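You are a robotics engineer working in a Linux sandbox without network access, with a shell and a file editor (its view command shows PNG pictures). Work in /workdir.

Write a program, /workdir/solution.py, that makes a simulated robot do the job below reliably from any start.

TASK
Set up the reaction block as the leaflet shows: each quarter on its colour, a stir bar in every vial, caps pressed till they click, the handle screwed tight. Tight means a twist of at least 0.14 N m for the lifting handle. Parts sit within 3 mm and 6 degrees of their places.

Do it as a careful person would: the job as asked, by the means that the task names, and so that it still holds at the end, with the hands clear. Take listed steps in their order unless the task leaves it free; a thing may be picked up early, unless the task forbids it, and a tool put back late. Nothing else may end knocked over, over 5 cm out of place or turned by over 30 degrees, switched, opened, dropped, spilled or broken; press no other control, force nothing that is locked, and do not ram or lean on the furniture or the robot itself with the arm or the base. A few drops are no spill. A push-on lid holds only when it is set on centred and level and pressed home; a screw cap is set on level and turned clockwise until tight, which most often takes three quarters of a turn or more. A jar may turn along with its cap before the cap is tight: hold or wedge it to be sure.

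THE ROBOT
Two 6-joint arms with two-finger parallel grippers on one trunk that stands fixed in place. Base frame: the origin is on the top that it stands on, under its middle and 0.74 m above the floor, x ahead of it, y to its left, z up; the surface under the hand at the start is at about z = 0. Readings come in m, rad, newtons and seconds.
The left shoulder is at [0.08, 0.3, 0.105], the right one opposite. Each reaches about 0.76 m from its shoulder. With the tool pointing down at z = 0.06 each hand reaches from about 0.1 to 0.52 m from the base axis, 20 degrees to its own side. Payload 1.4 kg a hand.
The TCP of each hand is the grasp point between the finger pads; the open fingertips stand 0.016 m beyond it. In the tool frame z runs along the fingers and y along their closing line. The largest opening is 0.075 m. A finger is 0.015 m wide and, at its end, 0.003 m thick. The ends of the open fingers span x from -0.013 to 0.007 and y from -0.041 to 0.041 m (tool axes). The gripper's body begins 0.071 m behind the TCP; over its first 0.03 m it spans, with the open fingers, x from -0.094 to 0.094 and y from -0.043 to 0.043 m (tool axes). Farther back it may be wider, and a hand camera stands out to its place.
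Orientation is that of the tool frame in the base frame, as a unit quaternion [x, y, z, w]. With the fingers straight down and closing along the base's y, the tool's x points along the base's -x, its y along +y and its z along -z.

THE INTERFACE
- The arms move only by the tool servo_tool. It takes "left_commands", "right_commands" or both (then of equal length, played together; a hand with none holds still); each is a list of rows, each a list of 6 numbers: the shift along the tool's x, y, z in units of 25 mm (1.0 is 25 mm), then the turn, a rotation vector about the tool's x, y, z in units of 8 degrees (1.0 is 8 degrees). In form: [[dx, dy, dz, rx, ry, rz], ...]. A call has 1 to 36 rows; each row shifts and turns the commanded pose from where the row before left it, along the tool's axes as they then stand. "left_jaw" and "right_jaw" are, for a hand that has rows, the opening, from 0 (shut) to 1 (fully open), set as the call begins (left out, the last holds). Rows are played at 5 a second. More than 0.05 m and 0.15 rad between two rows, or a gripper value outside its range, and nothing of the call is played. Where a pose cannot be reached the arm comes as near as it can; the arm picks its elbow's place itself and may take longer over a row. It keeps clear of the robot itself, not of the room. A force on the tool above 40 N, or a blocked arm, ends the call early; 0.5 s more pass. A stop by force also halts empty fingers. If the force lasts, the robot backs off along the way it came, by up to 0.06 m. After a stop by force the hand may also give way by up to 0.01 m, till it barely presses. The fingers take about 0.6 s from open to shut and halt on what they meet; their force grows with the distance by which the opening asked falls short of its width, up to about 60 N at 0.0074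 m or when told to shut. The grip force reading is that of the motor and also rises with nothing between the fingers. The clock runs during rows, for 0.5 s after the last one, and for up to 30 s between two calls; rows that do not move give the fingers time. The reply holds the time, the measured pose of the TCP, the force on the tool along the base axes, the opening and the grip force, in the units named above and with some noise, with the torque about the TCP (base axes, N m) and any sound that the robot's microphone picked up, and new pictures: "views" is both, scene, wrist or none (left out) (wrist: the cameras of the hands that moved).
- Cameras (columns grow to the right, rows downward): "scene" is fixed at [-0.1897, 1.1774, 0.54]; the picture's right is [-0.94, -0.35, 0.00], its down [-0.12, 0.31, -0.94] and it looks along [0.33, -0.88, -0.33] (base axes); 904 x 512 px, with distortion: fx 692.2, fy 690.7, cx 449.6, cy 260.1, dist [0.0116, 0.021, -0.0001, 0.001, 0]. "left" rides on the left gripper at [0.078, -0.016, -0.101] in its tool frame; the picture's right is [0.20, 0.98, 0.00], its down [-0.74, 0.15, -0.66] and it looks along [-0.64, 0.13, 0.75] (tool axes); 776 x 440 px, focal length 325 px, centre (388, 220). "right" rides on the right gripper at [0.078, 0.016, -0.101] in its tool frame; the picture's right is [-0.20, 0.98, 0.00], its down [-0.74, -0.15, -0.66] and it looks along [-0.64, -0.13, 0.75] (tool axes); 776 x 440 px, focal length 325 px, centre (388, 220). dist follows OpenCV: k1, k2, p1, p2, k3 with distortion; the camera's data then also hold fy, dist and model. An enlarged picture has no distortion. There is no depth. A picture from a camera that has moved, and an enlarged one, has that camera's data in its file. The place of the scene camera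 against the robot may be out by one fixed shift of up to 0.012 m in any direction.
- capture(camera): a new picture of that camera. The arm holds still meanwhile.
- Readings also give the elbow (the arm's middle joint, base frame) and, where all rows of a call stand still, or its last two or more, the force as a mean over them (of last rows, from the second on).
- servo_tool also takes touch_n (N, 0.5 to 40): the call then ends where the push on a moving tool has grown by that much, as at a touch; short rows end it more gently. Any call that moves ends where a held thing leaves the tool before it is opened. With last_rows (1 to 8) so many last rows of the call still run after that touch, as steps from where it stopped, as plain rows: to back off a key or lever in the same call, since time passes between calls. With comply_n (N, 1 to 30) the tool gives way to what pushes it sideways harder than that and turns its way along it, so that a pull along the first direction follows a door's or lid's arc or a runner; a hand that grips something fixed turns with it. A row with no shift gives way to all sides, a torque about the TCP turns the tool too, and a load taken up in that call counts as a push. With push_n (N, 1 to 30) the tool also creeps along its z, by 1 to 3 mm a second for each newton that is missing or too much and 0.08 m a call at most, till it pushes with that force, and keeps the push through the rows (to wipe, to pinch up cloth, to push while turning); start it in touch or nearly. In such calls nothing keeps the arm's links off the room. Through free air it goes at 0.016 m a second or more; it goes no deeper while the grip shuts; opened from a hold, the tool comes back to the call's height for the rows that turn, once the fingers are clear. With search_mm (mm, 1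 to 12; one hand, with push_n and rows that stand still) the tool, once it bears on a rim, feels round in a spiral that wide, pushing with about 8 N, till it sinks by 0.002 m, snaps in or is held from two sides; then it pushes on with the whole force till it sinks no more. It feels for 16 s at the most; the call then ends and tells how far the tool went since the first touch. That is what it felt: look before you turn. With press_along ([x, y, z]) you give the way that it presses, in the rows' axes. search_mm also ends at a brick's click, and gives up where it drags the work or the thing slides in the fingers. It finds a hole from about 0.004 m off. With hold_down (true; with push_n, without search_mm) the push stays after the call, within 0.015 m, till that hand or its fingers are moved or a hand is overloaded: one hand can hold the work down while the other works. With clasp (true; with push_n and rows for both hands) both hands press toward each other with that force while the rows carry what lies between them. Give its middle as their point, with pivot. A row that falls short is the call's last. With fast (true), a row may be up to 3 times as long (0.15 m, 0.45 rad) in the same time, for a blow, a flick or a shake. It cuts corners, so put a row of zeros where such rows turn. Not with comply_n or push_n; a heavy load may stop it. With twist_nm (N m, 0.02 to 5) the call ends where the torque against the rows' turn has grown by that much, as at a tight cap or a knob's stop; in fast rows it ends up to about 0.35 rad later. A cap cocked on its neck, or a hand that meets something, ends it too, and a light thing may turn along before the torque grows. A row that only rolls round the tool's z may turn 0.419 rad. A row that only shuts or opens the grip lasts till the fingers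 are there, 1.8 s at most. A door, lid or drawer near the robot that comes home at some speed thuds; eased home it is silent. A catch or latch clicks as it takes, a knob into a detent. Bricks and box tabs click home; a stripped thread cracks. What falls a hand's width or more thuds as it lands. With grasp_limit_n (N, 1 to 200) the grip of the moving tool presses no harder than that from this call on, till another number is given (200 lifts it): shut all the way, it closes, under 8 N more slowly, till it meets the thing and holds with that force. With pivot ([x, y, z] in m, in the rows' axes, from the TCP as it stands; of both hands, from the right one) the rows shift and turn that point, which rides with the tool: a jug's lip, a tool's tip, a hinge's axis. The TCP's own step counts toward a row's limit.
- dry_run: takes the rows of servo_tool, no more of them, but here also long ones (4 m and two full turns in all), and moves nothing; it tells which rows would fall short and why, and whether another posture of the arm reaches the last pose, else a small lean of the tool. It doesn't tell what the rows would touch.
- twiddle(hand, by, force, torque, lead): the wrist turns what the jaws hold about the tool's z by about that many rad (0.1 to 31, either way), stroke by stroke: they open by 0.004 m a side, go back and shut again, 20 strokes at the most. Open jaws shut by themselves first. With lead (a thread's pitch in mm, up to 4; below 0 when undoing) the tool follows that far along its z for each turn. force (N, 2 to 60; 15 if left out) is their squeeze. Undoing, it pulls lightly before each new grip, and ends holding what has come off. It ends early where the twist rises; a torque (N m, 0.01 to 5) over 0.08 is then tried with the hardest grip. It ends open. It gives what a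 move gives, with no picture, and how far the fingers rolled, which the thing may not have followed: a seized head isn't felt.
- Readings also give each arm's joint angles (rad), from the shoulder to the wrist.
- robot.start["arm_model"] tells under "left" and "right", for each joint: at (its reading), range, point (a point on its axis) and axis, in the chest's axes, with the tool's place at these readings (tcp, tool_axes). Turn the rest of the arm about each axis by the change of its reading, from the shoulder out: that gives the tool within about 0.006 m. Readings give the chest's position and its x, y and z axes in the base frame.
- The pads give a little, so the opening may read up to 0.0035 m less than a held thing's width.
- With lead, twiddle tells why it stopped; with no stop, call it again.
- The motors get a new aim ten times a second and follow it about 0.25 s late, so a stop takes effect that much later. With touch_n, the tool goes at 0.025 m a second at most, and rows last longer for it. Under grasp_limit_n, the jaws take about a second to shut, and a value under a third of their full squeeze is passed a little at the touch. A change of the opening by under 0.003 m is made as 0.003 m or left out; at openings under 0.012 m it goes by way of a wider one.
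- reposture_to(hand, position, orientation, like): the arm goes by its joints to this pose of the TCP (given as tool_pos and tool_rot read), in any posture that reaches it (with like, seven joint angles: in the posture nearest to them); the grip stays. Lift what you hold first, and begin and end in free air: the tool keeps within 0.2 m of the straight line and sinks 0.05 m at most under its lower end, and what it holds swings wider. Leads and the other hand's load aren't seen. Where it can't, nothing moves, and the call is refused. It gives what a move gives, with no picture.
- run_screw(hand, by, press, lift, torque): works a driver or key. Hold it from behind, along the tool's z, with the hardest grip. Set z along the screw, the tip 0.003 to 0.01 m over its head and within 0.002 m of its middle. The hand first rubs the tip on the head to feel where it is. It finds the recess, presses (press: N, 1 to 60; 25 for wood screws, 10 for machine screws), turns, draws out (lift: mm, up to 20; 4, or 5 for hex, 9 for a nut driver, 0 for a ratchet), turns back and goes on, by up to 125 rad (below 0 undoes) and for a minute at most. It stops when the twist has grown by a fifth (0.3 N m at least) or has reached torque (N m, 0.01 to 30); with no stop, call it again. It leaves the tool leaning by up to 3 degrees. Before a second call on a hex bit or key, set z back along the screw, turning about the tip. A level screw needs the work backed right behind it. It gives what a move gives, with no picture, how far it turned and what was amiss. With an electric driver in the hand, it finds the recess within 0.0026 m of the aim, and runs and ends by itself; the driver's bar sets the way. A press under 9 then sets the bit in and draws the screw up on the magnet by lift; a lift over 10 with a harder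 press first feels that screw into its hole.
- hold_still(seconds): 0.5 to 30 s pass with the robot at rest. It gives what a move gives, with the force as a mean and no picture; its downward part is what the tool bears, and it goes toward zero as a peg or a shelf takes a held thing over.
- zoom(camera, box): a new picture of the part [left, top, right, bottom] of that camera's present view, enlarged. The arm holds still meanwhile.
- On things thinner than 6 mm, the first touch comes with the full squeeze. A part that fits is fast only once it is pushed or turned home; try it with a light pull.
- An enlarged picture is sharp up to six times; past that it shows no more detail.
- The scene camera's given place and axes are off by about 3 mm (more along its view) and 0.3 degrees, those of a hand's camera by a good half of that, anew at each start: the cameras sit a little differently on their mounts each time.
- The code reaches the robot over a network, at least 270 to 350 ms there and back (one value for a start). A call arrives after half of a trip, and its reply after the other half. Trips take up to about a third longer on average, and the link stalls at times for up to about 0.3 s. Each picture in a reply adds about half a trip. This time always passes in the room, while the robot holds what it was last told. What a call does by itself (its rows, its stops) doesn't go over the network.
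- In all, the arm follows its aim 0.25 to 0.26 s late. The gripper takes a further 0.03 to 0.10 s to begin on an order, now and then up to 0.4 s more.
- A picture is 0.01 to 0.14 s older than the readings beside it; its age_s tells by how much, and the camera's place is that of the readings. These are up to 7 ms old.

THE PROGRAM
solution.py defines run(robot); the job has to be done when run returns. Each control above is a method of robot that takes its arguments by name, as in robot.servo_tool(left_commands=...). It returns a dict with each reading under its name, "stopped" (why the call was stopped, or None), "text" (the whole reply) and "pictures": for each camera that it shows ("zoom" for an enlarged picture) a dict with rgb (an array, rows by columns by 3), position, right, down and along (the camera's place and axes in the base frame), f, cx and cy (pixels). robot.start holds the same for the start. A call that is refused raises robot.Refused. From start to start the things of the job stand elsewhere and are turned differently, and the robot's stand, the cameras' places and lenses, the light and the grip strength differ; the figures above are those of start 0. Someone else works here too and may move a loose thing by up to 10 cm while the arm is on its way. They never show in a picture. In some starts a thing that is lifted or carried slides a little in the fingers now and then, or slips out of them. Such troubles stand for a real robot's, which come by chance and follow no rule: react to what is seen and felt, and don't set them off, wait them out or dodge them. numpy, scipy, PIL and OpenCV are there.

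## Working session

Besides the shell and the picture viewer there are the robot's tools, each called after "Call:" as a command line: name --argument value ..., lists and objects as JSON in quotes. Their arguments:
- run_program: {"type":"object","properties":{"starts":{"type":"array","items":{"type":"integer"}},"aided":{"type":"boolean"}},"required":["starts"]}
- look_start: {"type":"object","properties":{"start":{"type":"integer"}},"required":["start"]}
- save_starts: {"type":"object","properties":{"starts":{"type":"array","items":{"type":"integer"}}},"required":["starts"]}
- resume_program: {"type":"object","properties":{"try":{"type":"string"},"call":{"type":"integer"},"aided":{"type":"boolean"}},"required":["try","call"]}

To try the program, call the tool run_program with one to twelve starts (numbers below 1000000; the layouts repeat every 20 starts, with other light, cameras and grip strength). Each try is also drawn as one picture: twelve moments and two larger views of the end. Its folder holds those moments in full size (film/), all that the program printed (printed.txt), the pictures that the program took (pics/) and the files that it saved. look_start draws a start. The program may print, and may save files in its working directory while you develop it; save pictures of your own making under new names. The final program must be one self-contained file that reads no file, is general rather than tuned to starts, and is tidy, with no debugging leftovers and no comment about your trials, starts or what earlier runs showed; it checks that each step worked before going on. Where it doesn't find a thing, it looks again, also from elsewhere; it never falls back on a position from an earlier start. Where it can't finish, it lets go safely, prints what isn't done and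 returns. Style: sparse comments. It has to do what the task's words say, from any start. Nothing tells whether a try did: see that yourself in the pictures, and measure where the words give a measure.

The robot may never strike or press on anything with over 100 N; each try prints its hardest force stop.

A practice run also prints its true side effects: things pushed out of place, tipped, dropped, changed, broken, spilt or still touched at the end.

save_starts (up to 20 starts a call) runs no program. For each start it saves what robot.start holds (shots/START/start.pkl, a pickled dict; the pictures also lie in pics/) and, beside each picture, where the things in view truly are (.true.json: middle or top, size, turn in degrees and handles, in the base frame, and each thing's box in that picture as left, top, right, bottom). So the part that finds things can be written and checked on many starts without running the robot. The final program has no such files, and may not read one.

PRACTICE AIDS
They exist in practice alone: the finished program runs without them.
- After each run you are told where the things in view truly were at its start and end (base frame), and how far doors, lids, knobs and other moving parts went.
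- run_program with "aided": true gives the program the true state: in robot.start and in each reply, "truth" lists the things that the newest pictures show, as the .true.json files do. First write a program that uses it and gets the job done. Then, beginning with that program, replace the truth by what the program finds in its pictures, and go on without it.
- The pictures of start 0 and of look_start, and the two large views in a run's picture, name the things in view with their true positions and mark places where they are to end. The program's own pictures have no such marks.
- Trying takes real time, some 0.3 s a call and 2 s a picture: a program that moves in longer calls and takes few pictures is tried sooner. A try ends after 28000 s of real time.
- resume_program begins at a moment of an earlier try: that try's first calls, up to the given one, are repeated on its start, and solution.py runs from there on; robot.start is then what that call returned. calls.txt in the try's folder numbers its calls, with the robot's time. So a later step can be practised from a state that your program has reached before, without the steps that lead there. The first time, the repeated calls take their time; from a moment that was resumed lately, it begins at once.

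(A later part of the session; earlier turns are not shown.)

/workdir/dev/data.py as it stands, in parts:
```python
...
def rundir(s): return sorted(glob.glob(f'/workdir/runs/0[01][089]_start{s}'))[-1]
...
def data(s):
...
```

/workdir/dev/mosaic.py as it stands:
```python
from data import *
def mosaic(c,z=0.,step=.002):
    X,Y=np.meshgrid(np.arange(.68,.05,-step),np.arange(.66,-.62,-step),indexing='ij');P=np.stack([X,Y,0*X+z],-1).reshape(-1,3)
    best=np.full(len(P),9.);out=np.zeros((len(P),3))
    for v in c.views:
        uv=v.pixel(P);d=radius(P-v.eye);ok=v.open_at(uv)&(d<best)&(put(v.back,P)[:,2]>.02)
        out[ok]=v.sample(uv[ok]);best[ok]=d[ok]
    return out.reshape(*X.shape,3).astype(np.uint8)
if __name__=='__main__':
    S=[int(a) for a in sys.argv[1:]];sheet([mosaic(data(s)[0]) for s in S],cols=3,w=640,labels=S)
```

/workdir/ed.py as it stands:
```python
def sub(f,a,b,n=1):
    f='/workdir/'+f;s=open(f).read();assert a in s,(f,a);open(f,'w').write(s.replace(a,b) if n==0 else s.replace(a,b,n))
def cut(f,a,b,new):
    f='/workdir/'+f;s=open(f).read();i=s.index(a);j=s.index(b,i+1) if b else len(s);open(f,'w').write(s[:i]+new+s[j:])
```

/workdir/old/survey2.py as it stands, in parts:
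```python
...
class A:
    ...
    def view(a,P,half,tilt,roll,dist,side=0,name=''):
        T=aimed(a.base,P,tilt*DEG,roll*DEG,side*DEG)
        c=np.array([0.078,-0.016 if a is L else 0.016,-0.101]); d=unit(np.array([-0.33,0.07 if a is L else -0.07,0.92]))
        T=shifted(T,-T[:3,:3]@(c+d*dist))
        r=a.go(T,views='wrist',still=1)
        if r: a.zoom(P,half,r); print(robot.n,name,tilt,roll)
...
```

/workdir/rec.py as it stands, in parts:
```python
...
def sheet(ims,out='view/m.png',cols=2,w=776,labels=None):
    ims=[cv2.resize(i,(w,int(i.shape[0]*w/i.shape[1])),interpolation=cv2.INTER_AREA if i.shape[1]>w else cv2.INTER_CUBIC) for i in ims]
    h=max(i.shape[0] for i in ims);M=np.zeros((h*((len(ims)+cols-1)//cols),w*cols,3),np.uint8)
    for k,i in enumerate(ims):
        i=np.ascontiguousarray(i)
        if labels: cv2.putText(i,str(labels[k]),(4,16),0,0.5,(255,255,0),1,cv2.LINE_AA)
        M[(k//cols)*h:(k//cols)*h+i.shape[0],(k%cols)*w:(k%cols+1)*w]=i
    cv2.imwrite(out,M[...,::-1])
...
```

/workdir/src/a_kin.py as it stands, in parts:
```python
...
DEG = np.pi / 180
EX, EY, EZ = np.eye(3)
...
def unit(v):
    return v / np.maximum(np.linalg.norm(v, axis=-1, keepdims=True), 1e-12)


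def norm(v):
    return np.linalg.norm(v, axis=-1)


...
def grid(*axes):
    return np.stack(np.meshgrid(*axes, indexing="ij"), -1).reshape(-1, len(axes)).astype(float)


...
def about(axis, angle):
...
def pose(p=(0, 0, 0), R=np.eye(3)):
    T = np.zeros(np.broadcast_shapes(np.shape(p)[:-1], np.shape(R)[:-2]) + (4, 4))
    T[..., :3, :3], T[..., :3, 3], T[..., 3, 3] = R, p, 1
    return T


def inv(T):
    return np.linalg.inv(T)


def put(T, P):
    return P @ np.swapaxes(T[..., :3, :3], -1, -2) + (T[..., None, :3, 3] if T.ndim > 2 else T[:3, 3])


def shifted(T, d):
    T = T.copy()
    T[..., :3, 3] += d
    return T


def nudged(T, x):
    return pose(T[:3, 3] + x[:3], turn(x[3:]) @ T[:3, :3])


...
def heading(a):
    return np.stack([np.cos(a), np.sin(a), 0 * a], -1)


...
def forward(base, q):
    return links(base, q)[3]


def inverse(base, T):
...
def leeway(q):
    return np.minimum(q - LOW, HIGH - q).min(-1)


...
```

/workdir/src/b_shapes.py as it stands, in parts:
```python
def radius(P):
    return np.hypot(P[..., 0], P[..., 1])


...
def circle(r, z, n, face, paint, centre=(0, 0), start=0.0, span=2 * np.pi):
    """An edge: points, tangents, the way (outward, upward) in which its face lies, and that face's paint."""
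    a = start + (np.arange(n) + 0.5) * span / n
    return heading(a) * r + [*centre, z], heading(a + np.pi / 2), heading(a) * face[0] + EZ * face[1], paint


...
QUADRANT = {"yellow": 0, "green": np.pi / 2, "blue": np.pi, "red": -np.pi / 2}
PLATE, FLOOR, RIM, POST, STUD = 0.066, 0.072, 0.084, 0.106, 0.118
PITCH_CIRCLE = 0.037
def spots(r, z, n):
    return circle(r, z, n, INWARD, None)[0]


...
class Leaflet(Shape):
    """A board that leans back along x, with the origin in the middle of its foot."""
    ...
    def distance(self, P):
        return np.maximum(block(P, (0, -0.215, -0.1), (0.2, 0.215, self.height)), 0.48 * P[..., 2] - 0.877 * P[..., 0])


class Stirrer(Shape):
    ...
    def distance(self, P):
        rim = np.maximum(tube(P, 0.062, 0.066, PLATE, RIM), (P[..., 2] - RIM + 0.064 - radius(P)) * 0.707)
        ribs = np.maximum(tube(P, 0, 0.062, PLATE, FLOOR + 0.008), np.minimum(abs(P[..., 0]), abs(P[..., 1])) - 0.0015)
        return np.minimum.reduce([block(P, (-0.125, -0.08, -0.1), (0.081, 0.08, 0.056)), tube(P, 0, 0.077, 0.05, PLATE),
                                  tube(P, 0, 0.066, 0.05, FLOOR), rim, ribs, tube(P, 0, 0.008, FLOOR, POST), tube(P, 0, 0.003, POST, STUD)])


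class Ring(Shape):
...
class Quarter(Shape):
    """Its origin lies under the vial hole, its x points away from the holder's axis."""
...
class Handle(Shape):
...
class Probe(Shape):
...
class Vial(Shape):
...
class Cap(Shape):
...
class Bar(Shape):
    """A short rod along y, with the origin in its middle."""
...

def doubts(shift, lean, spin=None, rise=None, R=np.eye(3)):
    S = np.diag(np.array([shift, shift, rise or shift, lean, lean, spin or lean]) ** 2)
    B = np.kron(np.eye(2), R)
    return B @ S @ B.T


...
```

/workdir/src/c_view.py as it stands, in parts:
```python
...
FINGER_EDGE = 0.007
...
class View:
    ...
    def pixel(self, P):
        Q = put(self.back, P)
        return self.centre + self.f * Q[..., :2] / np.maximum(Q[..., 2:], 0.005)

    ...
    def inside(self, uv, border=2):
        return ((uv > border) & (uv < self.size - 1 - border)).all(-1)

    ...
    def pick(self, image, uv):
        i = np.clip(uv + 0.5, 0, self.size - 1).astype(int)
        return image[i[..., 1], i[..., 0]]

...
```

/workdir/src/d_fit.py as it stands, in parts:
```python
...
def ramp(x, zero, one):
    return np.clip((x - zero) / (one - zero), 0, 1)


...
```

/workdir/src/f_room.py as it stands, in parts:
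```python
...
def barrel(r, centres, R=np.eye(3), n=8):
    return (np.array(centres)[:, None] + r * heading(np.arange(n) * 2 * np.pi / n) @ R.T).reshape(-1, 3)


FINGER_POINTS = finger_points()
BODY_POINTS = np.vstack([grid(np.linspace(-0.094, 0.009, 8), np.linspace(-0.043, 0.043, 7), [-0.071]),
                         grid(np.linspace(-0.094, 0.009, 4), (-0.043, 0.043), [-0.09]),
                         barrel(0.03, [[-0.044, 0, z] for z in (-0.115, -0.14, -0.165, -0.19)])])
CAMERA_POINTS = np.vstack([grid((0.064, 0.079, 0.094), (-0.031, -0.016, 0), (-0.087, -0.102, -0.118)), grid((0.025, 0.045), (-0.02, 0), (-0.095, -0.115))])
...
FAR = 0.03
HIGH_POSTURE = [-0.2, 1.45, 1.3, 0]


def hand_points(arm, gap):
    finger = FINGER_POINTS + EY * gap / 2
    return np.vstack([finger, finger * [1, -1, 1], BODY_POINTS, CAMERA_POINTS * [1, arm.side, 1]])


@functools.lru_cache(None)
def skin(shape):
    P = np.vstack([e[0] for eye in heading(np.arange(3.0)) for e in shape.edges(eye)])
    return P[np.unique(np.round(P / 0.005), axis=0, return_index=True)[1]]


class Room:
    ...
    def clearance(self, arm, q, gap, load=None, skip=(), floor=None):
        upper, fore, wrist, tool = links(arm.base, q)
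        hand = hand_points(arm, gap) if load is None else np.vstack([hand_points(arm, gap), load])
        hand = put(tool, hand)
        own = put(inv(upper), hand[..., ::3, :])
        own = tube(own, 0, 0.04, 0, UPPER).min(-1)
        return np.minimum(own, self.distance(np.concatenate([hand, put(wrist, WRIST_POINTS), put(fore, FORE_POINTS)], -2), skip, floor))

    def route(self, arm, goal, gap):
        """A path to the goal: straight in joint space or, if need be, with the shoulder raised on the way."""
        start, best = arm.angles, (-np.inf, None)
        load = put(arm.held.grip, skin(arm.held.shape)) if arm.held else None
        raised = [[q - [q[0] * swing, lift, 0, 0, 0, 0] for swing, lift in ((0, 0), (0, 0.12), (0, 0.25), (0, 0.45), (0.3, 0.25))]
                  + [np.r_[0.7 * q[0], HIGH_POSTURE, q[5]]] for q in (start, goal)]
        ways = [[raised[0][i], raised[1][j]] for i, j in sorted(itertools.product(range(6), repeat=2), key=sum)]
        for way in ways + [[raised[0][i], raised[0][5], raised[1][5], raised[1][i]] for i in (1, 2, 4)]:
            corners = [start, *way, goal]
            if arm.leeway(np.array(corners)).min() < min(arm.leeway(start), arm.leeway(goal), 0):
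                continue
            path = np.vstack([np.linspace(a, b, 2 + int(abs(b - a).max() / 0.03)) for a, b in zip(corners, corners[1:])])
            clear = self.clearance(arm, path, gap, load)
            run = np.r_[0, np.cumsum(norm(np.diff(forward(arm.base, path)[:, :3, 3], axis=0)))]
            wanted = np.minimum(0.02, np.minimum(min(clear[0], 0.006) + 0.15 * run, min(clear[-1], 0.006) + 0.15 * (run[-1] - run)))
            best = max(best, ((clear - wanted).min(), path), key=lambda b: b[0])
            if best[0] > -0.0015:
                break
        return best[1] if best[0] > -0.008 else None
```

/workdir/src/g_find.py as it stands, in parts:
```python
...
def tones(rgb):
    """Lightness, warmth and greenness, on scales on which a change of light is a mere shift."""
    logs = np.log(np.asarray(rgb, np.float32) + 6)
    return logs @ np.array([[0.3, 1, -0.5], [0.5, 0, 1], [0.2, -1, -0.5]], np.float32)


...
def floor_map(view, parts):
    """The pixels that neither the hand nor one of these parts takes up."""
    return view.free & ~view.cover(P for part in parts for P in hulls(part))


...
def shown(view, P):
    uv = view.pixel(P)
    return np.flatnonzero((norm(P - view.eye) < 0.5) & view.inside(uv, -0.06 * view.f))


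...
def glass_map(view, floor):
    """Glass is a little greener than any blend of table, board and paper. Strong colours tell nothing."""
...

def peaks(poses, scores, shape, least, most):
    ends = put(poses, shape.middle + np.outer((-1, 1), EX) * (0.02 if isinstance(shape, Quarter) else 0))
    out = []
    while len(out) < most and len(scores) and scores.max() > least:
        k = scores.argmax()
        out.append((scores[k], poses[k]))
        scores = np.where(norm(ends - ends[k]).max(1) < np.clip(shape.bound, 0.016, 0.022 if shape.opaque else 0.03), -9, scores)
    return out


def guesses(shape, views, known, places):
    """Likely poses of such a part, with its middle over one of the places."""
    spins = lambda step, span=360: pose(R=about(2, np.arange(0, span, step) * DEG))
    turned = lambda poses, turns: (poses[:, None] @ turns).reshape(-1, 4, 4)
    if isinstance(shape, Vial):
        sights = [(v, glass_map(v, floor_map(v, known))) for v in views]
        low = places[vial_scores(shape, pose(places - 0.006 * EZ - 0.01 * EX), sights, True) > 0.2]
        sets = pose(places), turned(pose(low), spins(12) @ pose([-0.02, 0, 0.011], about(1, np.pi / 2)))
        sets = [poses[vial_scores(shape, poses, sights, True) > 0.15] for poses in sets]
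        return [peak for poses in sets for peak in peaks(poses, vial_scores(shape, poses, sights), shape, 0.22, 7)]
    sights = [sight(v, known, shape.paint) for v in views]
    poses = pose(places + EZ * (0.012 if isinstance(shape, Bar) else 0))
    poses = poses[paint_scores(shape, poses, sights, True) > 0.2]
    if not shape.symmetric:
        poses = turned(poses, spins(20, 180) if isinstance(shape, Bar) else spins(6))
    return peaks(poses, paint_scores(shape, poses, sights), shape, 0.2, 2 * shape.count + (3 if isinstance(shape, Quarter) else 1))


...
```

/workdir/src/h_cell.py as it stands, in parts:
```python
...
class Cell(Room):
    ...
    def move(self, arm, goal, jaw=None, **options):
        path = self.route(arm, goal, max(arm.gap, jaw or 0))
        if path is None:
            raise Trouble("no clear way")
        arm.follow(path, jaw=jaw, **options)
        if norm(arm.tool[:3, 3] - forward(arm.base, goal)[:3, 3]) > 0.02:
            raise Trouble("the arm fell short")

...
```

```bash
cd /workdir
python3 - <<'E'
from ed import *
cut('src/b_shapes.py','def doubts',None,'''def doubts(shift, lean, spin=None, rise=None):
    return np.diag(np.array([shift, shift, rise or shift, lean, lean, spin or lean]) ** 2)


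class Part:
    """A thing with its pose: in the room, or in the frame of the tool that holds it."""

    def __init__(self, shape, T, doubt=None):
        self.shape, self.holder, self.local, self.seat = shape, None, T, None
        self.doubt = doubts(0.004, 3 * DEG) if doubt is None else doubt

    @property
    def T(self):
        return self.holder.tool @ self.local if self.holder else self.local

    @T.setter
    def T(self, T):
        self.local = inv(self.holder.tool) @ T if self.holder else T

    @property
    def middle(self):
        return put(self.T, self.shape.middle)

    def pose_in(self, view):
        return view.tool @ self.local if self.holder is view.arm else self.T

    def nudge(self, x):
        self.T = nudged(self.T, x)

    def hand_to(self, arm):
        T, self.holder = self.T, arm
        self.T = T


''')
cut('src/f_room.py','    def route(',None,'''    def surplus(self, arm, corners, gap, load):
        """A path through the corners, and by how much it is clearer than it needs to be."""
        path = np.vstack([np.linspace(a, b, 2 + int(abs(b - a).max() / 0.02)) for a, b in zip(corners, corners[1:])])
        clear = self.clearance(arm, path, gap, load)
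        run = np.r_[0, np.cumsum(norm(np.diff(forward(arm.base, path)[:, :3, 3], axis=0)))]
        wanted = np.minimum(0.02, np.minimum(min(clear[0], 0.005) + 0.1 * run, min(clear[-1], 0.005) + 0.1 * (run[-1] - run)))
        return (clear - wanted).min(), path

    def escape(self, arm, q, gap, load):
        """A place a little way off in the open, which the hand reaches from q in a straight move."""
        tool = forward(arm.base, q)
        ways = grid(np.arange(12) * 30 * DEG, np.array([5, 30, 60]) * DEG)
        ways = np.vstack([heading(ways[:, 0]) * np.cos(ways[:, 1:]) + EZ * np.sin(ways[:, 1:]), EZ, -tool[:3, 2]]) * 0.07
        J = (forward(arm.base, q + 1e-4 * np.eye(6)[:3])[:, :3, 3] - tool[:3, 3]) / 1e-4
        ends = np.vstack([inverse(arm.base, shifted(np.tile(tool, (len(ways), 1, 1)), ways)),
                          q + np.c_[ways @ np.linalg.inv(J), 0 * ways]])
        ends = ends[(arm.leeway(ends) > min(arm.leeway(q), 0) - 1e-6) & (abs(ends - q).max(1) < 0.8)]
        if not len(ends):
            return q
        share = np.linspace(0.12, 1, 8)
        clear = self.clearance(arm, q + (ends - q)[:, None] * share[:, None], gap, load)
        height = forward(arm.base, ends)[:, 2, 3]
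        return ends[((clear - 0.01 * share).min(1) + 0.1 * clear.mean(1) + 0.03 * height).argmax()]

    def route(self, arm, goal, gap, start=None):
        """A path to the goal: straight in joint space or, if need be, with the shoulder raised on the way."""
        start, best = arm.angles if start is None else start, (-np.inf, None)
        load = put(arm.held.local, skin(arm.held.shape)) if arm.held else None
        least = min(arm.leeway(start), arm.leeway(goal), 0) - 1e-6
        for cramped in (False, True):
            ends = [self.escape(arm, q, gap, load) if cramped else q for q in (start, goal)]
            raised = [[q - [q[0] * swing, lift, 0, 0, 0, 0] for swing, lift in ((0, 0), (0, 0.12), (0, 0.25), (0, 0.45), (0.3, 0.25))]
                      + [np.r_[0.7 * q[0], HIGH_POSTURE, q[5]]] for q in ends]
            ways = [[raised[0][i], raised[1][j]] for i, j in sorted(itertools.product(range(6), repeat=2), key=sum)]
            for way in ways + [[raised[0][i], raised[0][5], raised[1][5], raised[1][i]] for i in (1, 2, 4)]:
                corners = [start, ends[0], *way, ends[1], goal]
                if arm.leeway(np.array(corners)).min() >= least:
                    best = max(best, self.surplus(arm, corners, gap, load), key=lambda b: b[0])
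                    if best[0] > -0.001:
                        return best[1]
        return best[1] if best[0] > -0.008 else None


''')
E
cat > src/i_plan.py <<'E'
HOVER = 0.04
PAD = np.array([[FINGER_EDGE, -0.01], [FINGER_EDGE, 0.016], [-0.005, 0.016], [-0.027, -0.01]])
PAD = np.vstack([np.linspace(a, b, 40) for a, b in zip(PAD, PAD[1:])])


class Grip:
    """The tool's pose in a part's frame. Early is how far above its seat the part has to be let go."""

    def __init__(self, point, closing, tilt, pad, width, slack, cost, early=0.0, straight_up=False):
        R = about(2, closing - np.pi / 2) @ about(1, -tilt) @ np.diag([-1.0, 1, -1])
        self.T = pose(point - R @ [pad[0], 0, pad[1]], R)
        self.width, self.opening, self.early = width, width + 2 * slack, early
        self.cost = cost + 0.3 * (tilt / (30 * DEG)) ** 2
        self.back = EZ if straight_up else -R[:, 2]


def round_grip(low, tilt, width, slack, cost=0.0, early=0.0):
    """Across the part's axis, with the pads reaching down to the height low."""
    pad = 0.001 + 0.005 * np.clip(tilt / (25 * DEG), -1, 1), 0.016 - 0.01 * ramp(abs(tilt), 30 * DEG, 70 * DEG)
    return Grip(EZ * low, np.pi / 2, tilt, pad, width, slack, cost, early)


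def wall_grip(way, flip, tilt, inner, outer, top, depth, slack, cost=0.0, early=0.0):
    """From above, with one finger in a round hole and the other outside its wall."""
    R = about(2, tilt)[:2, :2]
    across, down = (PAD @ R.T).T
    across = across[down > down.max() - depth]
    inner = np.sqrt(inner ** 2 - np.ptp(across) ** 2 / 4)
    pad = np.array([(across.min() + across.max()) / 2, down.max() - depth]) @ R
    return Grip(heading(np.array(way)) * (inner + outer) / 2 + EZ * top, way + flip * np.pi, tilt, pad, outer - inner, slack, cost, early, True)


@functools.lru_cache(None)
def grips(shape):
    tilts = lambda low, high: np.arange(low, high + 1, 7.5) * DEG
    if isinstance(shape, Ring):
        return [wall_grip(0.0, flip, t, shape.inner, shape.outer, shape.height, 0.015, 0.008, early=0.007) for flip in (0, 1) for t in tilts(0, 45)]
    if isinstance(shape, Quarter):
        return [wall_grip(way * DEG, flip, t, shape.bore, 0.024, shape.height, 0.011, 0.005)
                for way in (0, 135, -135) for flip in (0, 1) for t in tilts(0, 45)]
    if isinstance(shape, Handle):
        return [round_grip(0.054, t, 0.0265, 0.008) for t in tilts(-30, 90)]
    if isinstance(shape, Probe):
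        return [round_grip(0.077, t, 0.013, 0.008) for t in tilts(-30, 90)]
    if isinstance(shape, Vial):
        return [round_grip(low, t, 0.026, 0.007, cost, max(0.0, 0.035 - low))
                for low, cost in ((0.044, 0.15), (0.035, 0), (0.024, 0.8)) for t in tilts(-45, 90)]
    if isinstance(shape, Cap):
        return [round_grip(0.0025, t, 0.0338, 0.006) for t in tilts(-37.5, 60)]
    return [round_grip(low, t, 0.018, 0.005, cost) for low, cost in ((-0.0045, 0), (-0.0027, 0.3)) for t in tilts(-37.5, 60)]


def spins(step, span=360):
    return pose(R=about(2, np.arange(0, span, step) * DEG))


def alike(shape, T):
    """All poses in which the part looks the same as at T."""
    if shape.symmetric:
        side = unit(np.cross(T[:3, 2], EZ)) if T[2, 2] < 0.9 else T[:3, 1]
        return pose(T[:3, 3], np.c_[np.cross(side, T[:3, 2]), side, T[:3, 2]]) @ spins(10)
    return T @ spins(180 if isinstance(shape, Bar) else 360)


class Station:
    """A place where a part is taken or left, in one of several poses, and how far it must rise to be free of it."""

    def __init__(self, shape, poses, rise, final=False):
        self.poses, self.rise, self.final = poses, rise, final
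        self.floor = -0.1 if final else put(poses[0], skin(shape))[:, 2].min()


def rate(room, arm, part, station, options, skip=()):
    """For each grip, the cost of its best use at the station, and the part's pose for that."""
    G, back = np.array([g.T for g in options]), np.array([g.back for g in options])
    opening, width, early = np.array([(g.opening, g.width, g.early * station.final) for g in options]).T
    tools = shifted(station.poses[:, None] @ G, early[:, None] * EZ)
    back = np.swapaxes(back @ np.swapaxes(station.poses[:, :3, :3], 1, 2), 0, 1).swapaxes(0, 1)
    up = np.broadcast_to((station.rise - early)[:, None] * EZ, back.shape)
    q = np.array([inverse(arm.base, shifted(tools, d)) for d in (0, back * HOVER / 2, back * HOVER, up / 2, up)])
    room_left = arm.leeway(q).min(0)
    tips = tools[..., 2, 3] - abs(tools[..., 2, 1]) * (opening / 2 + 0.003) + (tools[..., 2, [0, 2]] @ PAD[::13].T).min(-1)
    cost = ramp(room_left, 0.25, 0) ** 2 + 0.25 * abs(q[0, ..., 4]) + 0.1 * abs(q[0, ..., 5]) + 0.3 * ramp(q[2, ..., 2], 1.2, 0.75)
    cost[(room_left < 0) | (tips < station.floor + 0.0004) | (tools[..., 2, 2] > -0.25)] = np.inf
    for k in np.flatnonzero(np.isfinite(cost).any(0)):
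        i = np.flatnonzero(np.isfinite(cost[:, k]))
        clear = np.full(len(i), FAR)
        for rows, gap in (([0], opening[k]), ([1, 2], opening[k]), ([3, 4], width[k])):
            go = clear > 0.001
            if go.any():
                here = room.clearance(arm, q[rows][:, i[go], k], gap, skip=(part, *skip), floor=station.floor - 0.012)
                clear[go] = np.minimum(clear[go], here.min(0))
        cost[i, k] += np.where(clear > 0.001, 2 * ramp(clear, 0.012, 0) ** 2, np.inf)
    return cost.min(0), station.poses[cost.argmin(0)]


E
cat > dev/plan1.py <<'E'
from data import *
import time
KINDS=dict([('ring',Ring()),*[(c+' q',Quarter(c)) for c in QUADRANT],('handle',Handle()),('cap',Cap()),('probe',Probe()),('glass',Vial()),('bar',Bar())])
def world(s):
    c,truth,G=data(s);lf,keep=pickle.load(open(rundir(s)+'/found.pkl','rb'));c.parts.append(Part(Leaflet(),lf));c.ground=.012
    P=[Part(KINDS[n],T) for n,T in keep];c.parts+=P;return c,P
def quad(c): return pose(R=about(2,QUADRANT[c]+np.pi/4))@pose([PITCH_CIRCLE,0,FLOOR])
STEPS=[('ring',pose([0,0,PLATE]),.026),*[(k+' q',quad(k),.039) for k in QUADRANT],('handle',pose([0,0,POST]),.018),*[('glass',quad(k)@pose([0,0,.006]),.034) for k in QUADRANT],
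 *[('bar',quad(k)@pose([0,0,.075]),.005) for k in QUADRANT],*[('cap',quad(k)@pose([0,0,.060]),.014) for k in QUADRANT],('probe',quad('red')@pose([*Quarter.socket,.006]),.034)]
if __name__=='__main__':
  for s in map(int,sys.argv[1:]):
    c,P=world(s);out='%2d'%s;t0=time.time();last=''
    for nm,S,rise in STEPS:
        sh=KINDS[nm];g=grips(sh);base=np.array([x.cost for x in g]);D=c.stirrer.T@S;st=Station(sh,alike(sh,D) if nm!='bar' else D@spins(10),rise,True)
        skip=[p for p in P if p.seat is not None and nm=='cap' and radius(p.T[:3,3]-D[:3,3])<.005]
        place=[rate(c,a,None,st,g,skip)[0]+base for a in c.arms];best=(np.inf,None);pk=np.inf
        for p in P:
            if p.shape is sh and p.seat is None:
                for k,a in enumerate(c.arms):
                    x=rate(c,a,p,Station(sh,alike(sh,p.T),.035),g)[0];pk=min(pk,x.min());x=x+place[k]
                    if x.min()<best[0] or best[1] is None: best=x.min(),p,a.name[0]
        out+=(' |'+nm[:3] if nm!=last else '')+(' %s%.1f'%(best[2],best[0]) if np.isfinite(best[0]) else ' (%.1f>%.1f)'%(pk,np.min(place)));last=nm
        best[1].T=D if nm!='bar' else shifted(D,-.065*EZ);best[1].seat=S
    print(out,'t%.0f'%(time.time()-t0),flush=True)
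E
(python3 dev/plan1.py 0 1 2 3 4 5 6 7 8 9 > /tmp/a.txt 2>&1 & python3 dev/plan1.py 10 11 12 13 14 15 16 17 18 19 > /tmp/b.txt 2>&1; wait); cat /tmp/a.txt /tmp/b.txt
```

```text
 0 |rin l0.7 |yel (0.0>0.5) |gre l1.4 |blu l0.5 |red (0.0>2.0) |han l0.3 |gla r0.5 l0.8 r0.6 r1.1 |bar (0.0>1.5) (0.1>1.4) (0.1>1.4) (0.1>1.4) |cap r0.2 l0.3 r0.5 r1.2 |pro l0.3 t15
 1 |rin l0.7 |yel l0.8 |gre l1.5 |blu l0.9 |red (0.1>2.4) |han l0.3 |gla l1.4 l0.7 r0.5 r2.1 |bar (0.0>1.9) (0.0>1.4) (0.0>1.6) (0.1>1.4) |cap l1.8 r2.3 r0.4 r1.9 |pro l0.3 t12
 2 |rin l0.7 |yel l0.4 |gre (0.0>0.5) |blu l0.5 |red (0.0>2.4) |han l0.2 |gla l1.4 l1.1 r0.6 r1.3 |bar (0.0>1.6) (0.0>1.4) (0.1>1.6) (0.1>1.4) |cap l0.6 l0.3 r0.5 l1.4 |pro l0.2 t14
 3 |rin l0.6 |yel (0.0>0.5) |gre (0.1>0.5) |blu l1.1 |red (0.0>inf) |han l0.2 |gla r1.1 l1.4 r2.1 (inf>0.2) |bar (0.0>1.7) (0.0>1.4) (0.1>1.4) (0.1>1.4) |cap r0.6 l1.1 r0.3 r1.3 |pro l0.2 t12
 4 |rin l0.7 |yel l0.8 |gre l2.7 |blu l0.8 |red (0.1>inf) |han l0.3 |gla r1.1 r1.3 r0.5 (inf>0.5) |bar (0.0>1.6) (0.0>1.4) (0.0>1.4) (0.1>1.5) |cap r0.6 r1.3 r0.3 l1.5 |pro l0.4 t11
 5 |rin l0.7 |yel l0.8 |gre (0.0>0.6) |blu (0.0>0.7) |red (0.0>inf) |han l0.3 |gla r1.1 l1.1 r0.5 (inf>0.6) |bar (0.0>1.7) (0.0>1.4) (0.0>1.5) (0.0>1.5) |cap r0.6 r1.8 r0.3 r1.6 |pro l0.4 t11
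 6 |rin l0.7 |yel (0.0>0.5) |gre (0.0>0.5) |blu l0.7 |red (0.0>inf) |han l0.4 |gla l1.8 l1.1 r0.5 r1.4 |bar (0.0>2.2) (0.0>1.4) (0.0>1.5) (0.0>1.4) |cap r1.3 l0.4 r0.4 r1.4 |pro l0.3 t13
 7 |rin l0.7 |yel l1.1 |gre (0.0>0.5) |blu l1.1 |red (0.0>2.2) |han l0.3 |gla l1.7 l0.9 r0.6 r1.2 |bar (0.0>1.8) (0.0>1.5) (0.0>1.6) (0.0>1.4) |cap l1.5 r2.8 r0.4 r1.2 |pro l0.3 t16
 8 |rin l0.7 |yel l0.6 |gre (0.0>0.5) |blu l0.6 |red (0.0>inf) |han l0.2 |gla l1.8 l0.7 r0.5 r1.6 |bar (0.0>1.9) (0.0>1.4) (0.1>1.6) (0.1>1.4) |cap r1.5 l0.6 r0.4 r1.8 |pro l0.3 t14
 9 |rin l0.7 |yel l0.9 |gre l0.5 |blu l0.9 |red (0.0>2.2) |han l0.2 |gla l2.0 l0.7 r0.5 (inf>0.5) |bar (0.0>1.9) (0.1>1.4) (0.1>1.6) (0.1>1.4) |cap l1.9 r2.7 r0.4 r2.3 |pro l0.3 t12
10 |rin l0.7 |yel l0.5 |gre (0.0>0.5) |blu l0.8 |red (0.0>inf) |han l0.2 |gla l1.7 l1.5 r3.2 (inf>0.4) |bar (0.0>1.8) (0.0>1.5) (0.1>1.8) (0.1>1.4) |cap l1.1 l1.0 l2.0 (0.0>0.2) |pro l0.2 t10
11 |rin l0.7 |yel (0.0>0.5) |gre l3.1 |blu l0.7 |red (0.0>2.4) |han l0.2 |gla r1.6 r1.3 r0.5 r2.7 |bar (0.0>2.1) (0.0>1.4) (0.1>1.5) (0.1>1.4) |cap r0.9 r1.4 r0.3 r1.7 |pro l0.3 t12
12 |rin l0.7 |yel l0.8 |gre l2.6 |blu l0.8 |red (0.0>2.0) |han l0.4 |gla l2.0 l1.8 r0.5 (inf>0.5) |bar (0.0>2.0) (0.0>1.4) (0.1>1.5) (0.1>1.5) |cap r1.5 l0.5 r0.4 r1.6 |pro l0.4 t11
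13 |rin l0.7 |yel l0.9 |gre (0.0>0.5) |blu l0.7 |red (0.0>2.4) |han l0.2 |gla l1.6 l1.1 r0.5 r1.3 |bar (0.0>1.8) (0.1>1.4) (0.1>1.6) (0.1>1.4) |cap l1.5 l0.4 r0.4 l0.9 |pro l0.2 t14
14 |rin l0.7 |yel l0.7 |gre l0.7 |blu (0.0>0.6) |red l2.6 |han l0.3 |gla r0.5 r1.0 r1.1 l0.7 |bar (0.0>1.4) (0.0>1.6) (0.0>1.6) (0.1>1.4) |cap r0.3 r1.1 r0.6 l1.4 |pro l0.2 t16
15 |rin l0.6 |yel l0.6 |gre l0.8 |blu l1.9 |red (0.0>1.9) |han l0.2 |gla r0.5 l0.7 r0.5 (0.1>0.3) |bar (0.1>1.6) (0.1>1.4) (0.1>1.4) (inf>1.4) |cap r0.3 l0.4 r0.3 l0.6 |pro l0.2 t14
16 |rin l0.8 |yel l0.6 |gre (0.0>0.5) |blu l0.7 |red (0.1>inf) |han l0.2 |gla l1.4 r1.9 r1.3 (inf>0.4) |bar (0.0>2.0) (0.1>1.4) (0.1>1.5) (0.1>1.4) |cap r1.6 l0.3 r0.4 r1.8 |pro l0.3 t10
17 |rin l0.7 |yel l0.7 |gre (0.1>0.6) |blu (0.0>0.5) |red (0.1>inf) |han l0.2 |gla r0.5 l0.9 r0.5 r1.9 |bar (0.0>1.5) (0.0>1.4) (0.0>1.4) (0.1>1.5) |cap r0.3 l0.3 r0.3 r1.0 |pro l0.3 t15
18 |rin l0.8 |yel l0.5 |gre l1.7 |blu l0.7 |red l3.0 |han l0.2 |gla l1.4 l0.7 r0.7 r1.8 |bar (0.0>1.7) (0.0>1.5) (0.0>1.7) (0.1>1.4) |cap l0.9 (0.0>0.3) r0.5 (0.0>0.2) |pro l0.2 t13
19 |rin l0.7 |yel l0.9 |gre l0.7 |blu l0.6 |red r3.7 |han l0.4 |gla r0.3 r0.8 r0.8 (0.8>0.5) |bar (0.0>1.4) (0.0>1.4) (0.0>1.4) (0.0>1.5) |cap r0.2 r0.8 r0.5 r0.9 |pro r0.3 t14
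```

```bash
cd /workdir && python3 - <<'E'
from ed import *
cut('src/i_plan.py','    if isinstance(shape, Vial):','def spins','''    if isinstance(shape, Vial):
        standing = [round_grip(low, t, 0.026, 0.007, cost, max(0.0, 0.035 - low))
                    for low, cost in ((0.044, 0.15), (0.035, 0), (0.024, 0.8)) for t in tilts(-45, 60)]
        return standing + [Grip(EZ * 0.038, np.pi / 2, t, (0.001, reach), 0.026, 0.007, cost)
                           for reach, cost in ((0.006, -0.5), (0.012, 0)) for t in np.r_[tilts(52.5, 135), -tilts(45, 135)]]
    if isinstance(shape, Cap):
        return [round_grip(0.0025, t, 0.0338, 0.006) for t in tilts(-37.5, 60)]
    return [Grip(-EZ * depth, np.pi / 2, t, (0.001 + 0.004 * np.clip(t / (25 * DEG), -1, 1), 0.016), 0.018, 0.005, cost)
            for depth, cost in ((0.0045, 0), (0.0022, 0.4)) for t in tilts(-37.5, 45)]


''')
cut('src/i_plan.py','def alike',None,'''def alike(shape, T):
    """All poses in which the part looks the same as at T."""
    if not shape.symmetric:
        return T @ spins(180 if isinstance(shape, Bar) else 360)
    if T[2, 2] > 0.5:
        return T @ spins(10)
    side = unit(np.cross(T[:3, 2], EZ))
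    rolls = np.array([-30, -20, -10, 0, 10, 20, 30]) * DEG
    return pose(T[:3, 3], np.c_[np.cross(side, T[:3, 2]), side, T[:3, 2]]) @ pose(R=about(2, np.r_[rolls, rolls + np.pi]))


def underside(shape, T):
    low = put(T, skin(shape))[:, 2].min()
    return low - 0.008 if isinstance(shape, Bar) and low > 0.008 else low


class Station:
    """Where a part is taken or left: poses that are all as good, and how far it must rise to be free of the place."""

    def __init__(self, shape, poses, rise=0.03, final=False, skip=()):
        self.poses, self.rise, self.final, self.skip = poses, rise, final, skip
        self.floor = 0.0 if final else underside(shape, poses[0])


def rate(room, arm, part, station, options):
    """For each grip, the cost of its best use at the station, and the part's pose for that."""
    G, back = np.array([g.T for g in options]), np.array([g.back for g in options])
    opening, width, early = np.array([(g.opening, g.width, g.early * station.final) for g in options]).T
    tools = shifted(station.poses[:, None] @ G, early[:, None] * EZ)
    back = back @ np.swapaxes(station.poses[:, :3, :3], 1, 2)
    up = np.broadcast_to((station.rise - early)[:, None] * EZ, back.shape)
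    q = np.array([inverse(arm.base, shifted(tools, d)) for d in (0, back * HOVER / 2, back * HOVER, up / 2, up)])
    free = arm.leeway(q).min(0)
    tips = tools[..., 2, 3] - abs(tools[..., 2, 1]) * (opening / 2 + 0.003) + (tools[..., 2, [0, 2]] @ PAD[::13].T).min(-1)
    cost = ramp(free, 0.25, 0) ** 2 + 0.25 * abs(q[0, ..., 4]) + 0.1 * abs(q[0, ..., 5]) + 0.3 * ramp(q[2, ..., 2], 1.2, 0.75)
    cost[(free < 0) | (tips < station.floor + 0.0003) | (tools[..., 2, 2] > -0.25)] = np.inf
    cost[cost > np.sort(cost, 0)[min(13, len(cost) - 1)]] = np.inf
    clear = np.where(np.isfinite(cost), FAR, 0)
    for rows, gaps in (([0], opening), ([1, 2], opening), ([3, 4], width)):
        i, k = np.nonzero(clear > 0.001)
        if len(i):
            here = room.clearance(arm, q[rows][:, i, k], gaps[k], skip=(part, *station.skip), floor=station.floor - 0.012)
            low = room.lowest(arm, q[0, i, k], gaps[k]) - station.floor if rows == [0] else 1
            clear[i, k] = np.minimum(clear[i, k], here.min(0)) * (low > 0)
    cost += np.where(clear > 0.001, 2 * ramp(clear, 0.012, 0) ** 2, np.inf)
    return cost.min(0), station.poses[cost.argmin(0)]


class Move:
    """One arm takes the part with one grip, at the pose seen as source, and leaves it at the station."""

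    def __init__(self, cost, arm, grip, source, station):
        self.cost, self.arm, self.grip, self.source, self.station = cost, arm, grip, source, station


def rests(shape, spots, lying):
    """Stations at which a part can be left on the way."""
    if lying:
        poses = [pose(p) @ S @ pose([-shape.height / 2, 0, shape.outer], about(1, np.pi / 2)) for p in spots[:2] for S in spins(45)]
    elif shape.symmetric:
        poses = pose(spots)
    else:
        turns = spins(30, 180) @ pose(EZ * Bar.thick) if isinstance(shape, Bar) else spins(20)
        poses = [pose(p) @ S for p in spots[:3] for S in turns]
    return [Station(shape, alike(shape, T)) for T in poses]


def plan(room, parts, goal):
    """The first move of the cheapest way to bring one of the parts to the goal, if need be by putting it down between."""
    shape = parts[0].shape
    options = grips(shape)
    own = np.tile([g.cost for g in options], 2)

    def costs(part, station):
        cost, poses = zip(*(rate(room, arm, part, station, options) for arm in room.arms))
        return np.concatenate(cost), np.concatenate(poses)

    takes = []
    for part in parts:
        cost, poses = costs(part, Station(shape, alike(shape, part.T), 0.036))
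        takes.append((part, cost + own + part.shunned(room.arms, options, poses), poses))
    onward = [(costs(None, goal)[0], goal)]

    def best():
        total, part, k, poses, station = min((((cost + rest).min(), part, (cost + rest).argmin(), poses, station)
                                              for part, cost, poses in takes for rest, station in onward), key=lambda c: c[0])
        return part, Move(total, room.arms[k // len(options)], options[k % len(options)], poses[k], station)

    for lying in (False, True)[:1 + any(p.T[2, 2] < 0.5 for p in parts)]:
        if best()[1].cost < RELAY + 1 + 2 * lying * RELAY:
            break
        stops = [(costs(parts[0] if len(parts) == 1 else None, s)[0], s) for s in rests(shape, room.free_spots(parts), lying)]
        for _ in range(2):
            onward += [(cost + RELAY + min((cost + own + rest).min() for rest, _ in onward), s) for cost, s in stops]
    return best()


''')
sub('src/i_plan.py','HOVER = 0.04\n','HOVER, RELAY = 0.04, 2.0\n')
sub('src/i_plan.py','0.3 * (tilt / (30 * DEG)) ** 2','0.3 * min(abs(tilt / (30 * DEG)), 2.3) ** 2')
cut('src/f_room.py','def hand_points','@functools','''def hand_points(arm, gap):
    finger = FINGER_POINTS + np.asarray(gap)[..., None, None] * EY / 2
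    rest = np.vstack([BODY_POINTS, CAMERA_POINTS * [1, arm.side, 1]])
    return np.concatenate([finger, finger * [1, -1, 1], np.broadcast_to(rest, finger.shape[:-2] + rest.shape)], -2)


''')
sub('src/f_room.py','''    def surplus(''','''    def lowest(self, arm, q, gap):
        return put(forward(arm.base, q), hand_points(arm, gap))[..., 2].min(-1)

    def free_spots(self, parts):
        """Level places on the table, clear of everything, some for one arm and some for the other."""
        size = parts[0].shape.outer + 0.012
        P = FLOOR_GRID[self.level > size]
        body = barrel(size, [EZ * 0.02, EZ * 0.05])
        clear = self.distance(P[:, None] + np.vstack([body, EZ * 0.02]), parts if len(parts) == 1 else (), -1)
        P, clear = P[clear > 0.012], clear[clear > 0.012]
        reach = np.array([abs(radius(P - arm.base) - 0.33) for arm in self.arms])
        out = []
        for worry in [reach.max(0), reach[0], reach[1]] * 2:
            crowded = sum(ramp(radius(P - p), 0.09, 0.04) for p in out)
            if len(P):
                out.append(P[(np.maximum(worry, 0.03) - 3 * clear + crowded).argmin()])
        return np.reshape(out, (-1, 3))

    def surplus(''')
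sub('src/f_room.py','HIGH_POSTURE =','FLOOR_GRID = grid(np.arange(0.06, 0.66, 0.004), np.arange(-0.6, 0.68, 0.004), [0])\nHIGH_POSTURE =')
sub('src/b_shapes.py','''        self.doubt = doubts(0.004, 3 * DEG) if doubt is None else doubt
''','''        self.doubt, self.failed = doubts(0.004, 3 * DEG) if doubt is None else doubt, []
''')
sub('src/b_shapes.py','''    def hand_to(''','''    def shunned(self, arms, grips, poses):
        """Added costs for grips like those that failed on this part."""
        tools = poses @ np.array([g.T for _ in arms for g in grips])
        same = lambda arm: np.repeat([a is arm for a in arms], len(grips))
        return sum(1.5 * same(arm) * ramp(norm((tools - T)[:, :3].reshape(-1, 12)), 0.7, 0.2) for arm, T in self.failed)

    def hand_to(''')
sub('src/g_find.py','def peaks(','''def level_map(views, known):
    """For each cell of the floor grid, how far round it the table is bare."""
    sums = np.zeros((2, len(FLOOR_GRID)))
    for view in views:
        i = shown(view, FLOOR_GRID)
        uv = view.pixel(FLOOR_GRID[i])
        light, warmth, green = tones(view.pick(view.smooth, uv)).T
        weight = (view.inside(uv) & view.pick(floor_map(view, known), uv)) * (0.25 / norm(FLOOR_GRID[i] - view.eye)) ** 4
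        sums[:, i] += weight * [(warmth > 0.12) & (warmth < 0.55) & (light > 3.6) & (abs(green - 0.04) < 0.08), np.ones(len(i))]
    bare = np.uint8(sums[0] > 0.6 * sums[1]).reshape(len(np.unique(FLOOR_GRID[:, 0])), -1)
    return cv2.distanceTransform(np.pad(bare, 1), cv2.DIST_L2, 5)[1:-1, 1:-1].ravel() * 0.004


def peaks(''')
sub('src/g_find.py','''    spins = lambda step, span=360: pose(R=about(2, np.arange(0, span, step) * DEG))
''','')
sub('src/i_plan.py','''def spins(step, span=360):
    return pose(R=about(2, np.arange(0, span, step) * DEG))


''','')
sub('src/a_kin.py','def inv(T)','''def spins(step, span=360):
    return pose(R=about(2, np.arange(0, span, step) * DEG))


def inv(T)''')
E
cat > dev/level.py <<'E'
from plan1 import *
from mosaic import mosaic
ims=[]
for s in map(int,sys.argv[1:]):
    c,P=world(s);c.level=level_map(c.views,[c.stirrer]+P);im=mosaic(c);px=lambda p:(int((.66-p[1])/.002),int((.68-p[0])/.002))
    for p in FLOOR_GRID[c.level>.025]: cv2.circle(im,px(p),0,(0,255,0),-1)
    for k,col in ((1,(255,0,0)),(10,(0,0,255))):
        for j,p in enumerate(c.free_spots([P[k]])): cv2.circle(im,px(p),6 if k==1 else 3,col,2);
    ims.append(im)
sheet(ims,cols=3,w=640,labels=sys.argv[1:])
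E
python3 dev/level.py 0 1 3 4 9 10 12 14 15
```

```text
(no output)
```

View /workdir/view/m.png

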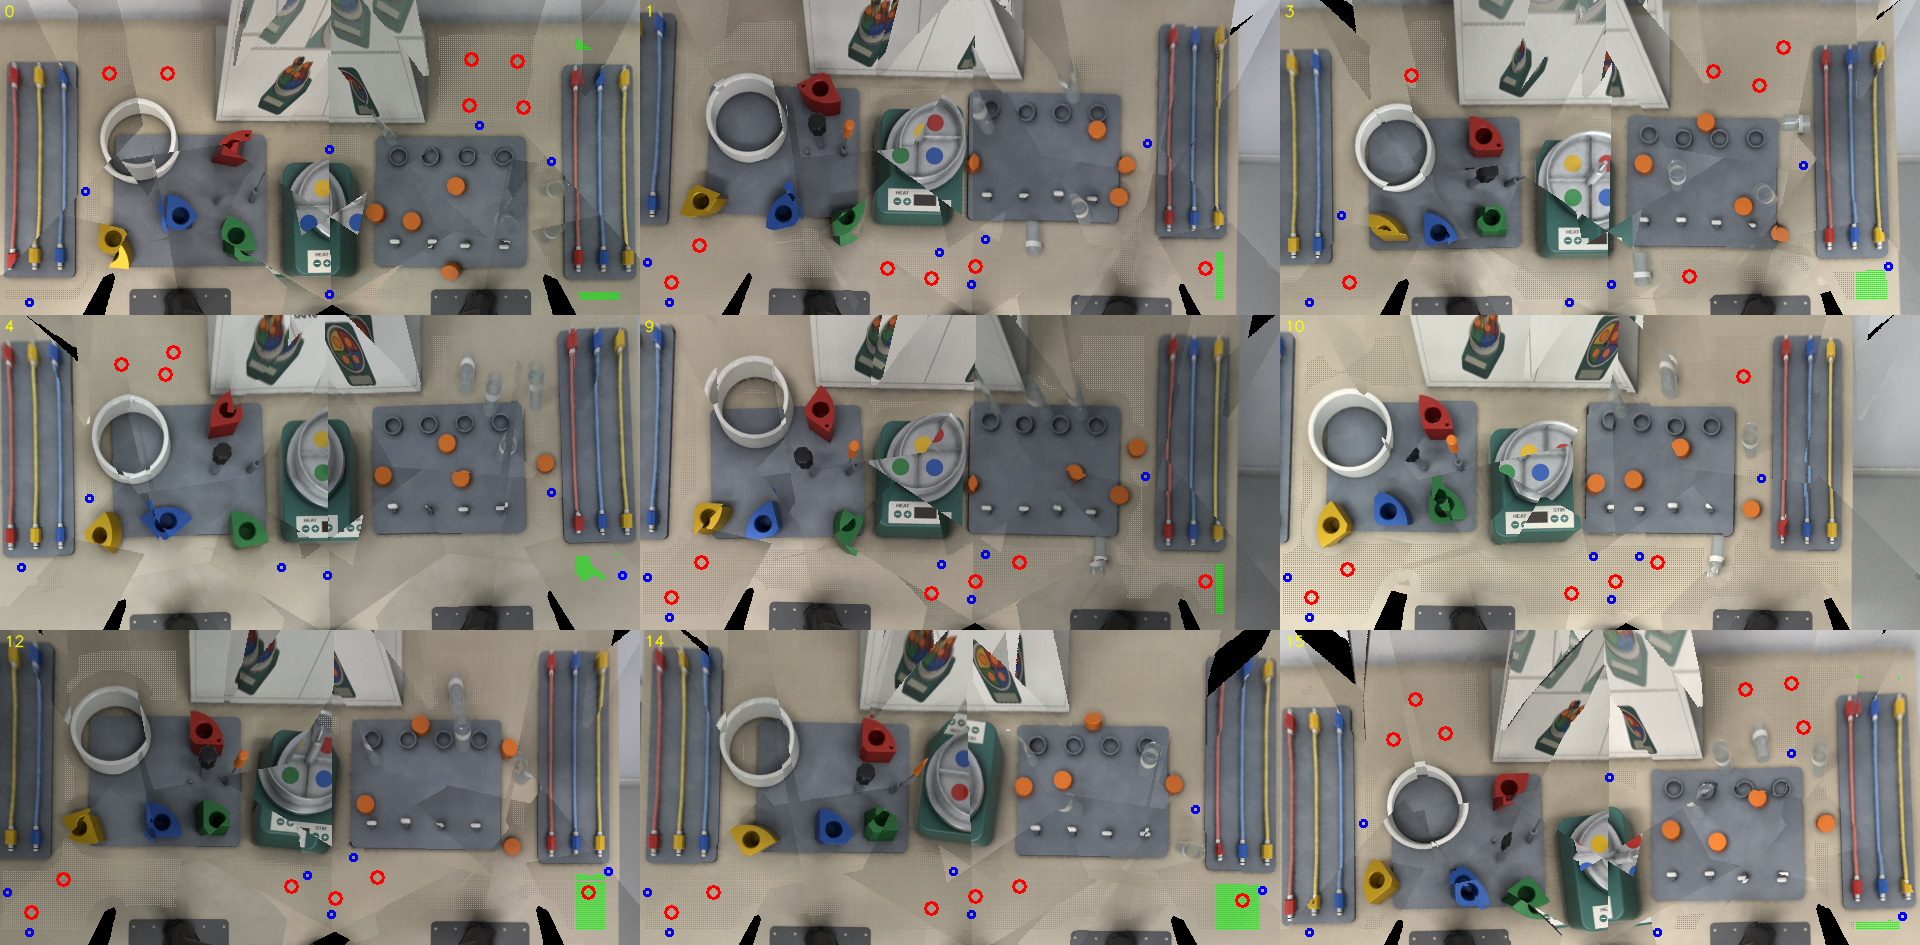

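```bash
cd /workdir && python3 - <<'E'
from ed import *
cut('src/g_find.py','def level_map','def peaks(','''def level_map(views, known):
    """For each cell of the floor grid: how far round it table or board is bare, and its height."""
    sums = np.zeros((3, len(FLOOR_GRID)))
    for view in views:
        i = shown(view, FLOOR_GRID)
        uv = view.pixel(FLOOR_GRID[i] + 0.003 * EZ)
        light, warmth, green = np.moveaxis(tones(view.smooth), -1, 0)
        usual = cv2.medianBlur(np.uint8(light * 40), int(view.f / 12) | 1) / 40
        rough = (abs(light - usual) > 0.22) | (abs(warmth) > 0.55) | (abs(green) > 0.12) | (light < 3.4)
        weight = (view.inside(uv) & view.pick(floor_map(view, known), uv)) * (0.25 / norm(FLOOR_GRID[i] - view.eye)) ** 4
        sums[:, i] += weight * [view.pick(warmth, uv), view.pick(rough, uv), np.ones(len(i))]
    sheet = lambda a: a.reshape(len(np.unique(FLOOR_GRID[:, 0])), -1)
    away = lambda cells: cv2.distanceTransform(np.pad(np.uint8(~sheet(cells)), 1), cv2.DIST_L2, 5)[1:-1, 1:-1].ravel() * 0.004
    seen, (warmth, rough) = sums[2] > 0.02, sums[:2] / (sums[2] + 1e-9)
    barred = (seen & (rough > 0.4)) | (away(seen) > 0.035)
    warm = warmth > np.percentile(warmth[seen & ~barred], [12, 80]).mean()
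    table, board = away(barred | (seen & ~warm)), away(barred | (seen & warm))
    return np.maximum(table, board), 0.006 * (board > table)


''')
cut('src/f_room.py','        size = parts[0].shape.outer','        body = ','''        size, (bare, height) = max(parts[0].shape.outer + 0.004, 0.024), self.level
        P = (FLOOR_GRID + height[:, None] * EZ)[(bare > size) & (abs(FLOOR_GRID[:, 1]) < 0.5) & (FLOOR_GRID[:, 0] > 0.1)]
''')
sub('src/f_room.py','Level places on the table','Level places on the table or a board')
sub('src/f_room.py','abs(radius(P - arm.base) - 0.33)','abs(radius(P - arm.base) - 0.3)')
sub('src/f_room.py','[reach.max(0), reach[0], reach[1]] * 2','[reach.max(0), reach[0], reach[1]] * 2 + [reach.max(0)] * 2')
sub('dev/level.py','c.level=level_map(c.views,[c.stirrer]+P)','c.level=level_map(c.views,[c.stirrer]+[p for p in P if p.shape.paint!="label"]);c.parts.remove(P[0])')
sub('dev/level.py','c.level>.025','c.level[0]>.024')
E
python3 dev/level.py 0 1 3 4 9 15
```

```text
(no output)
```

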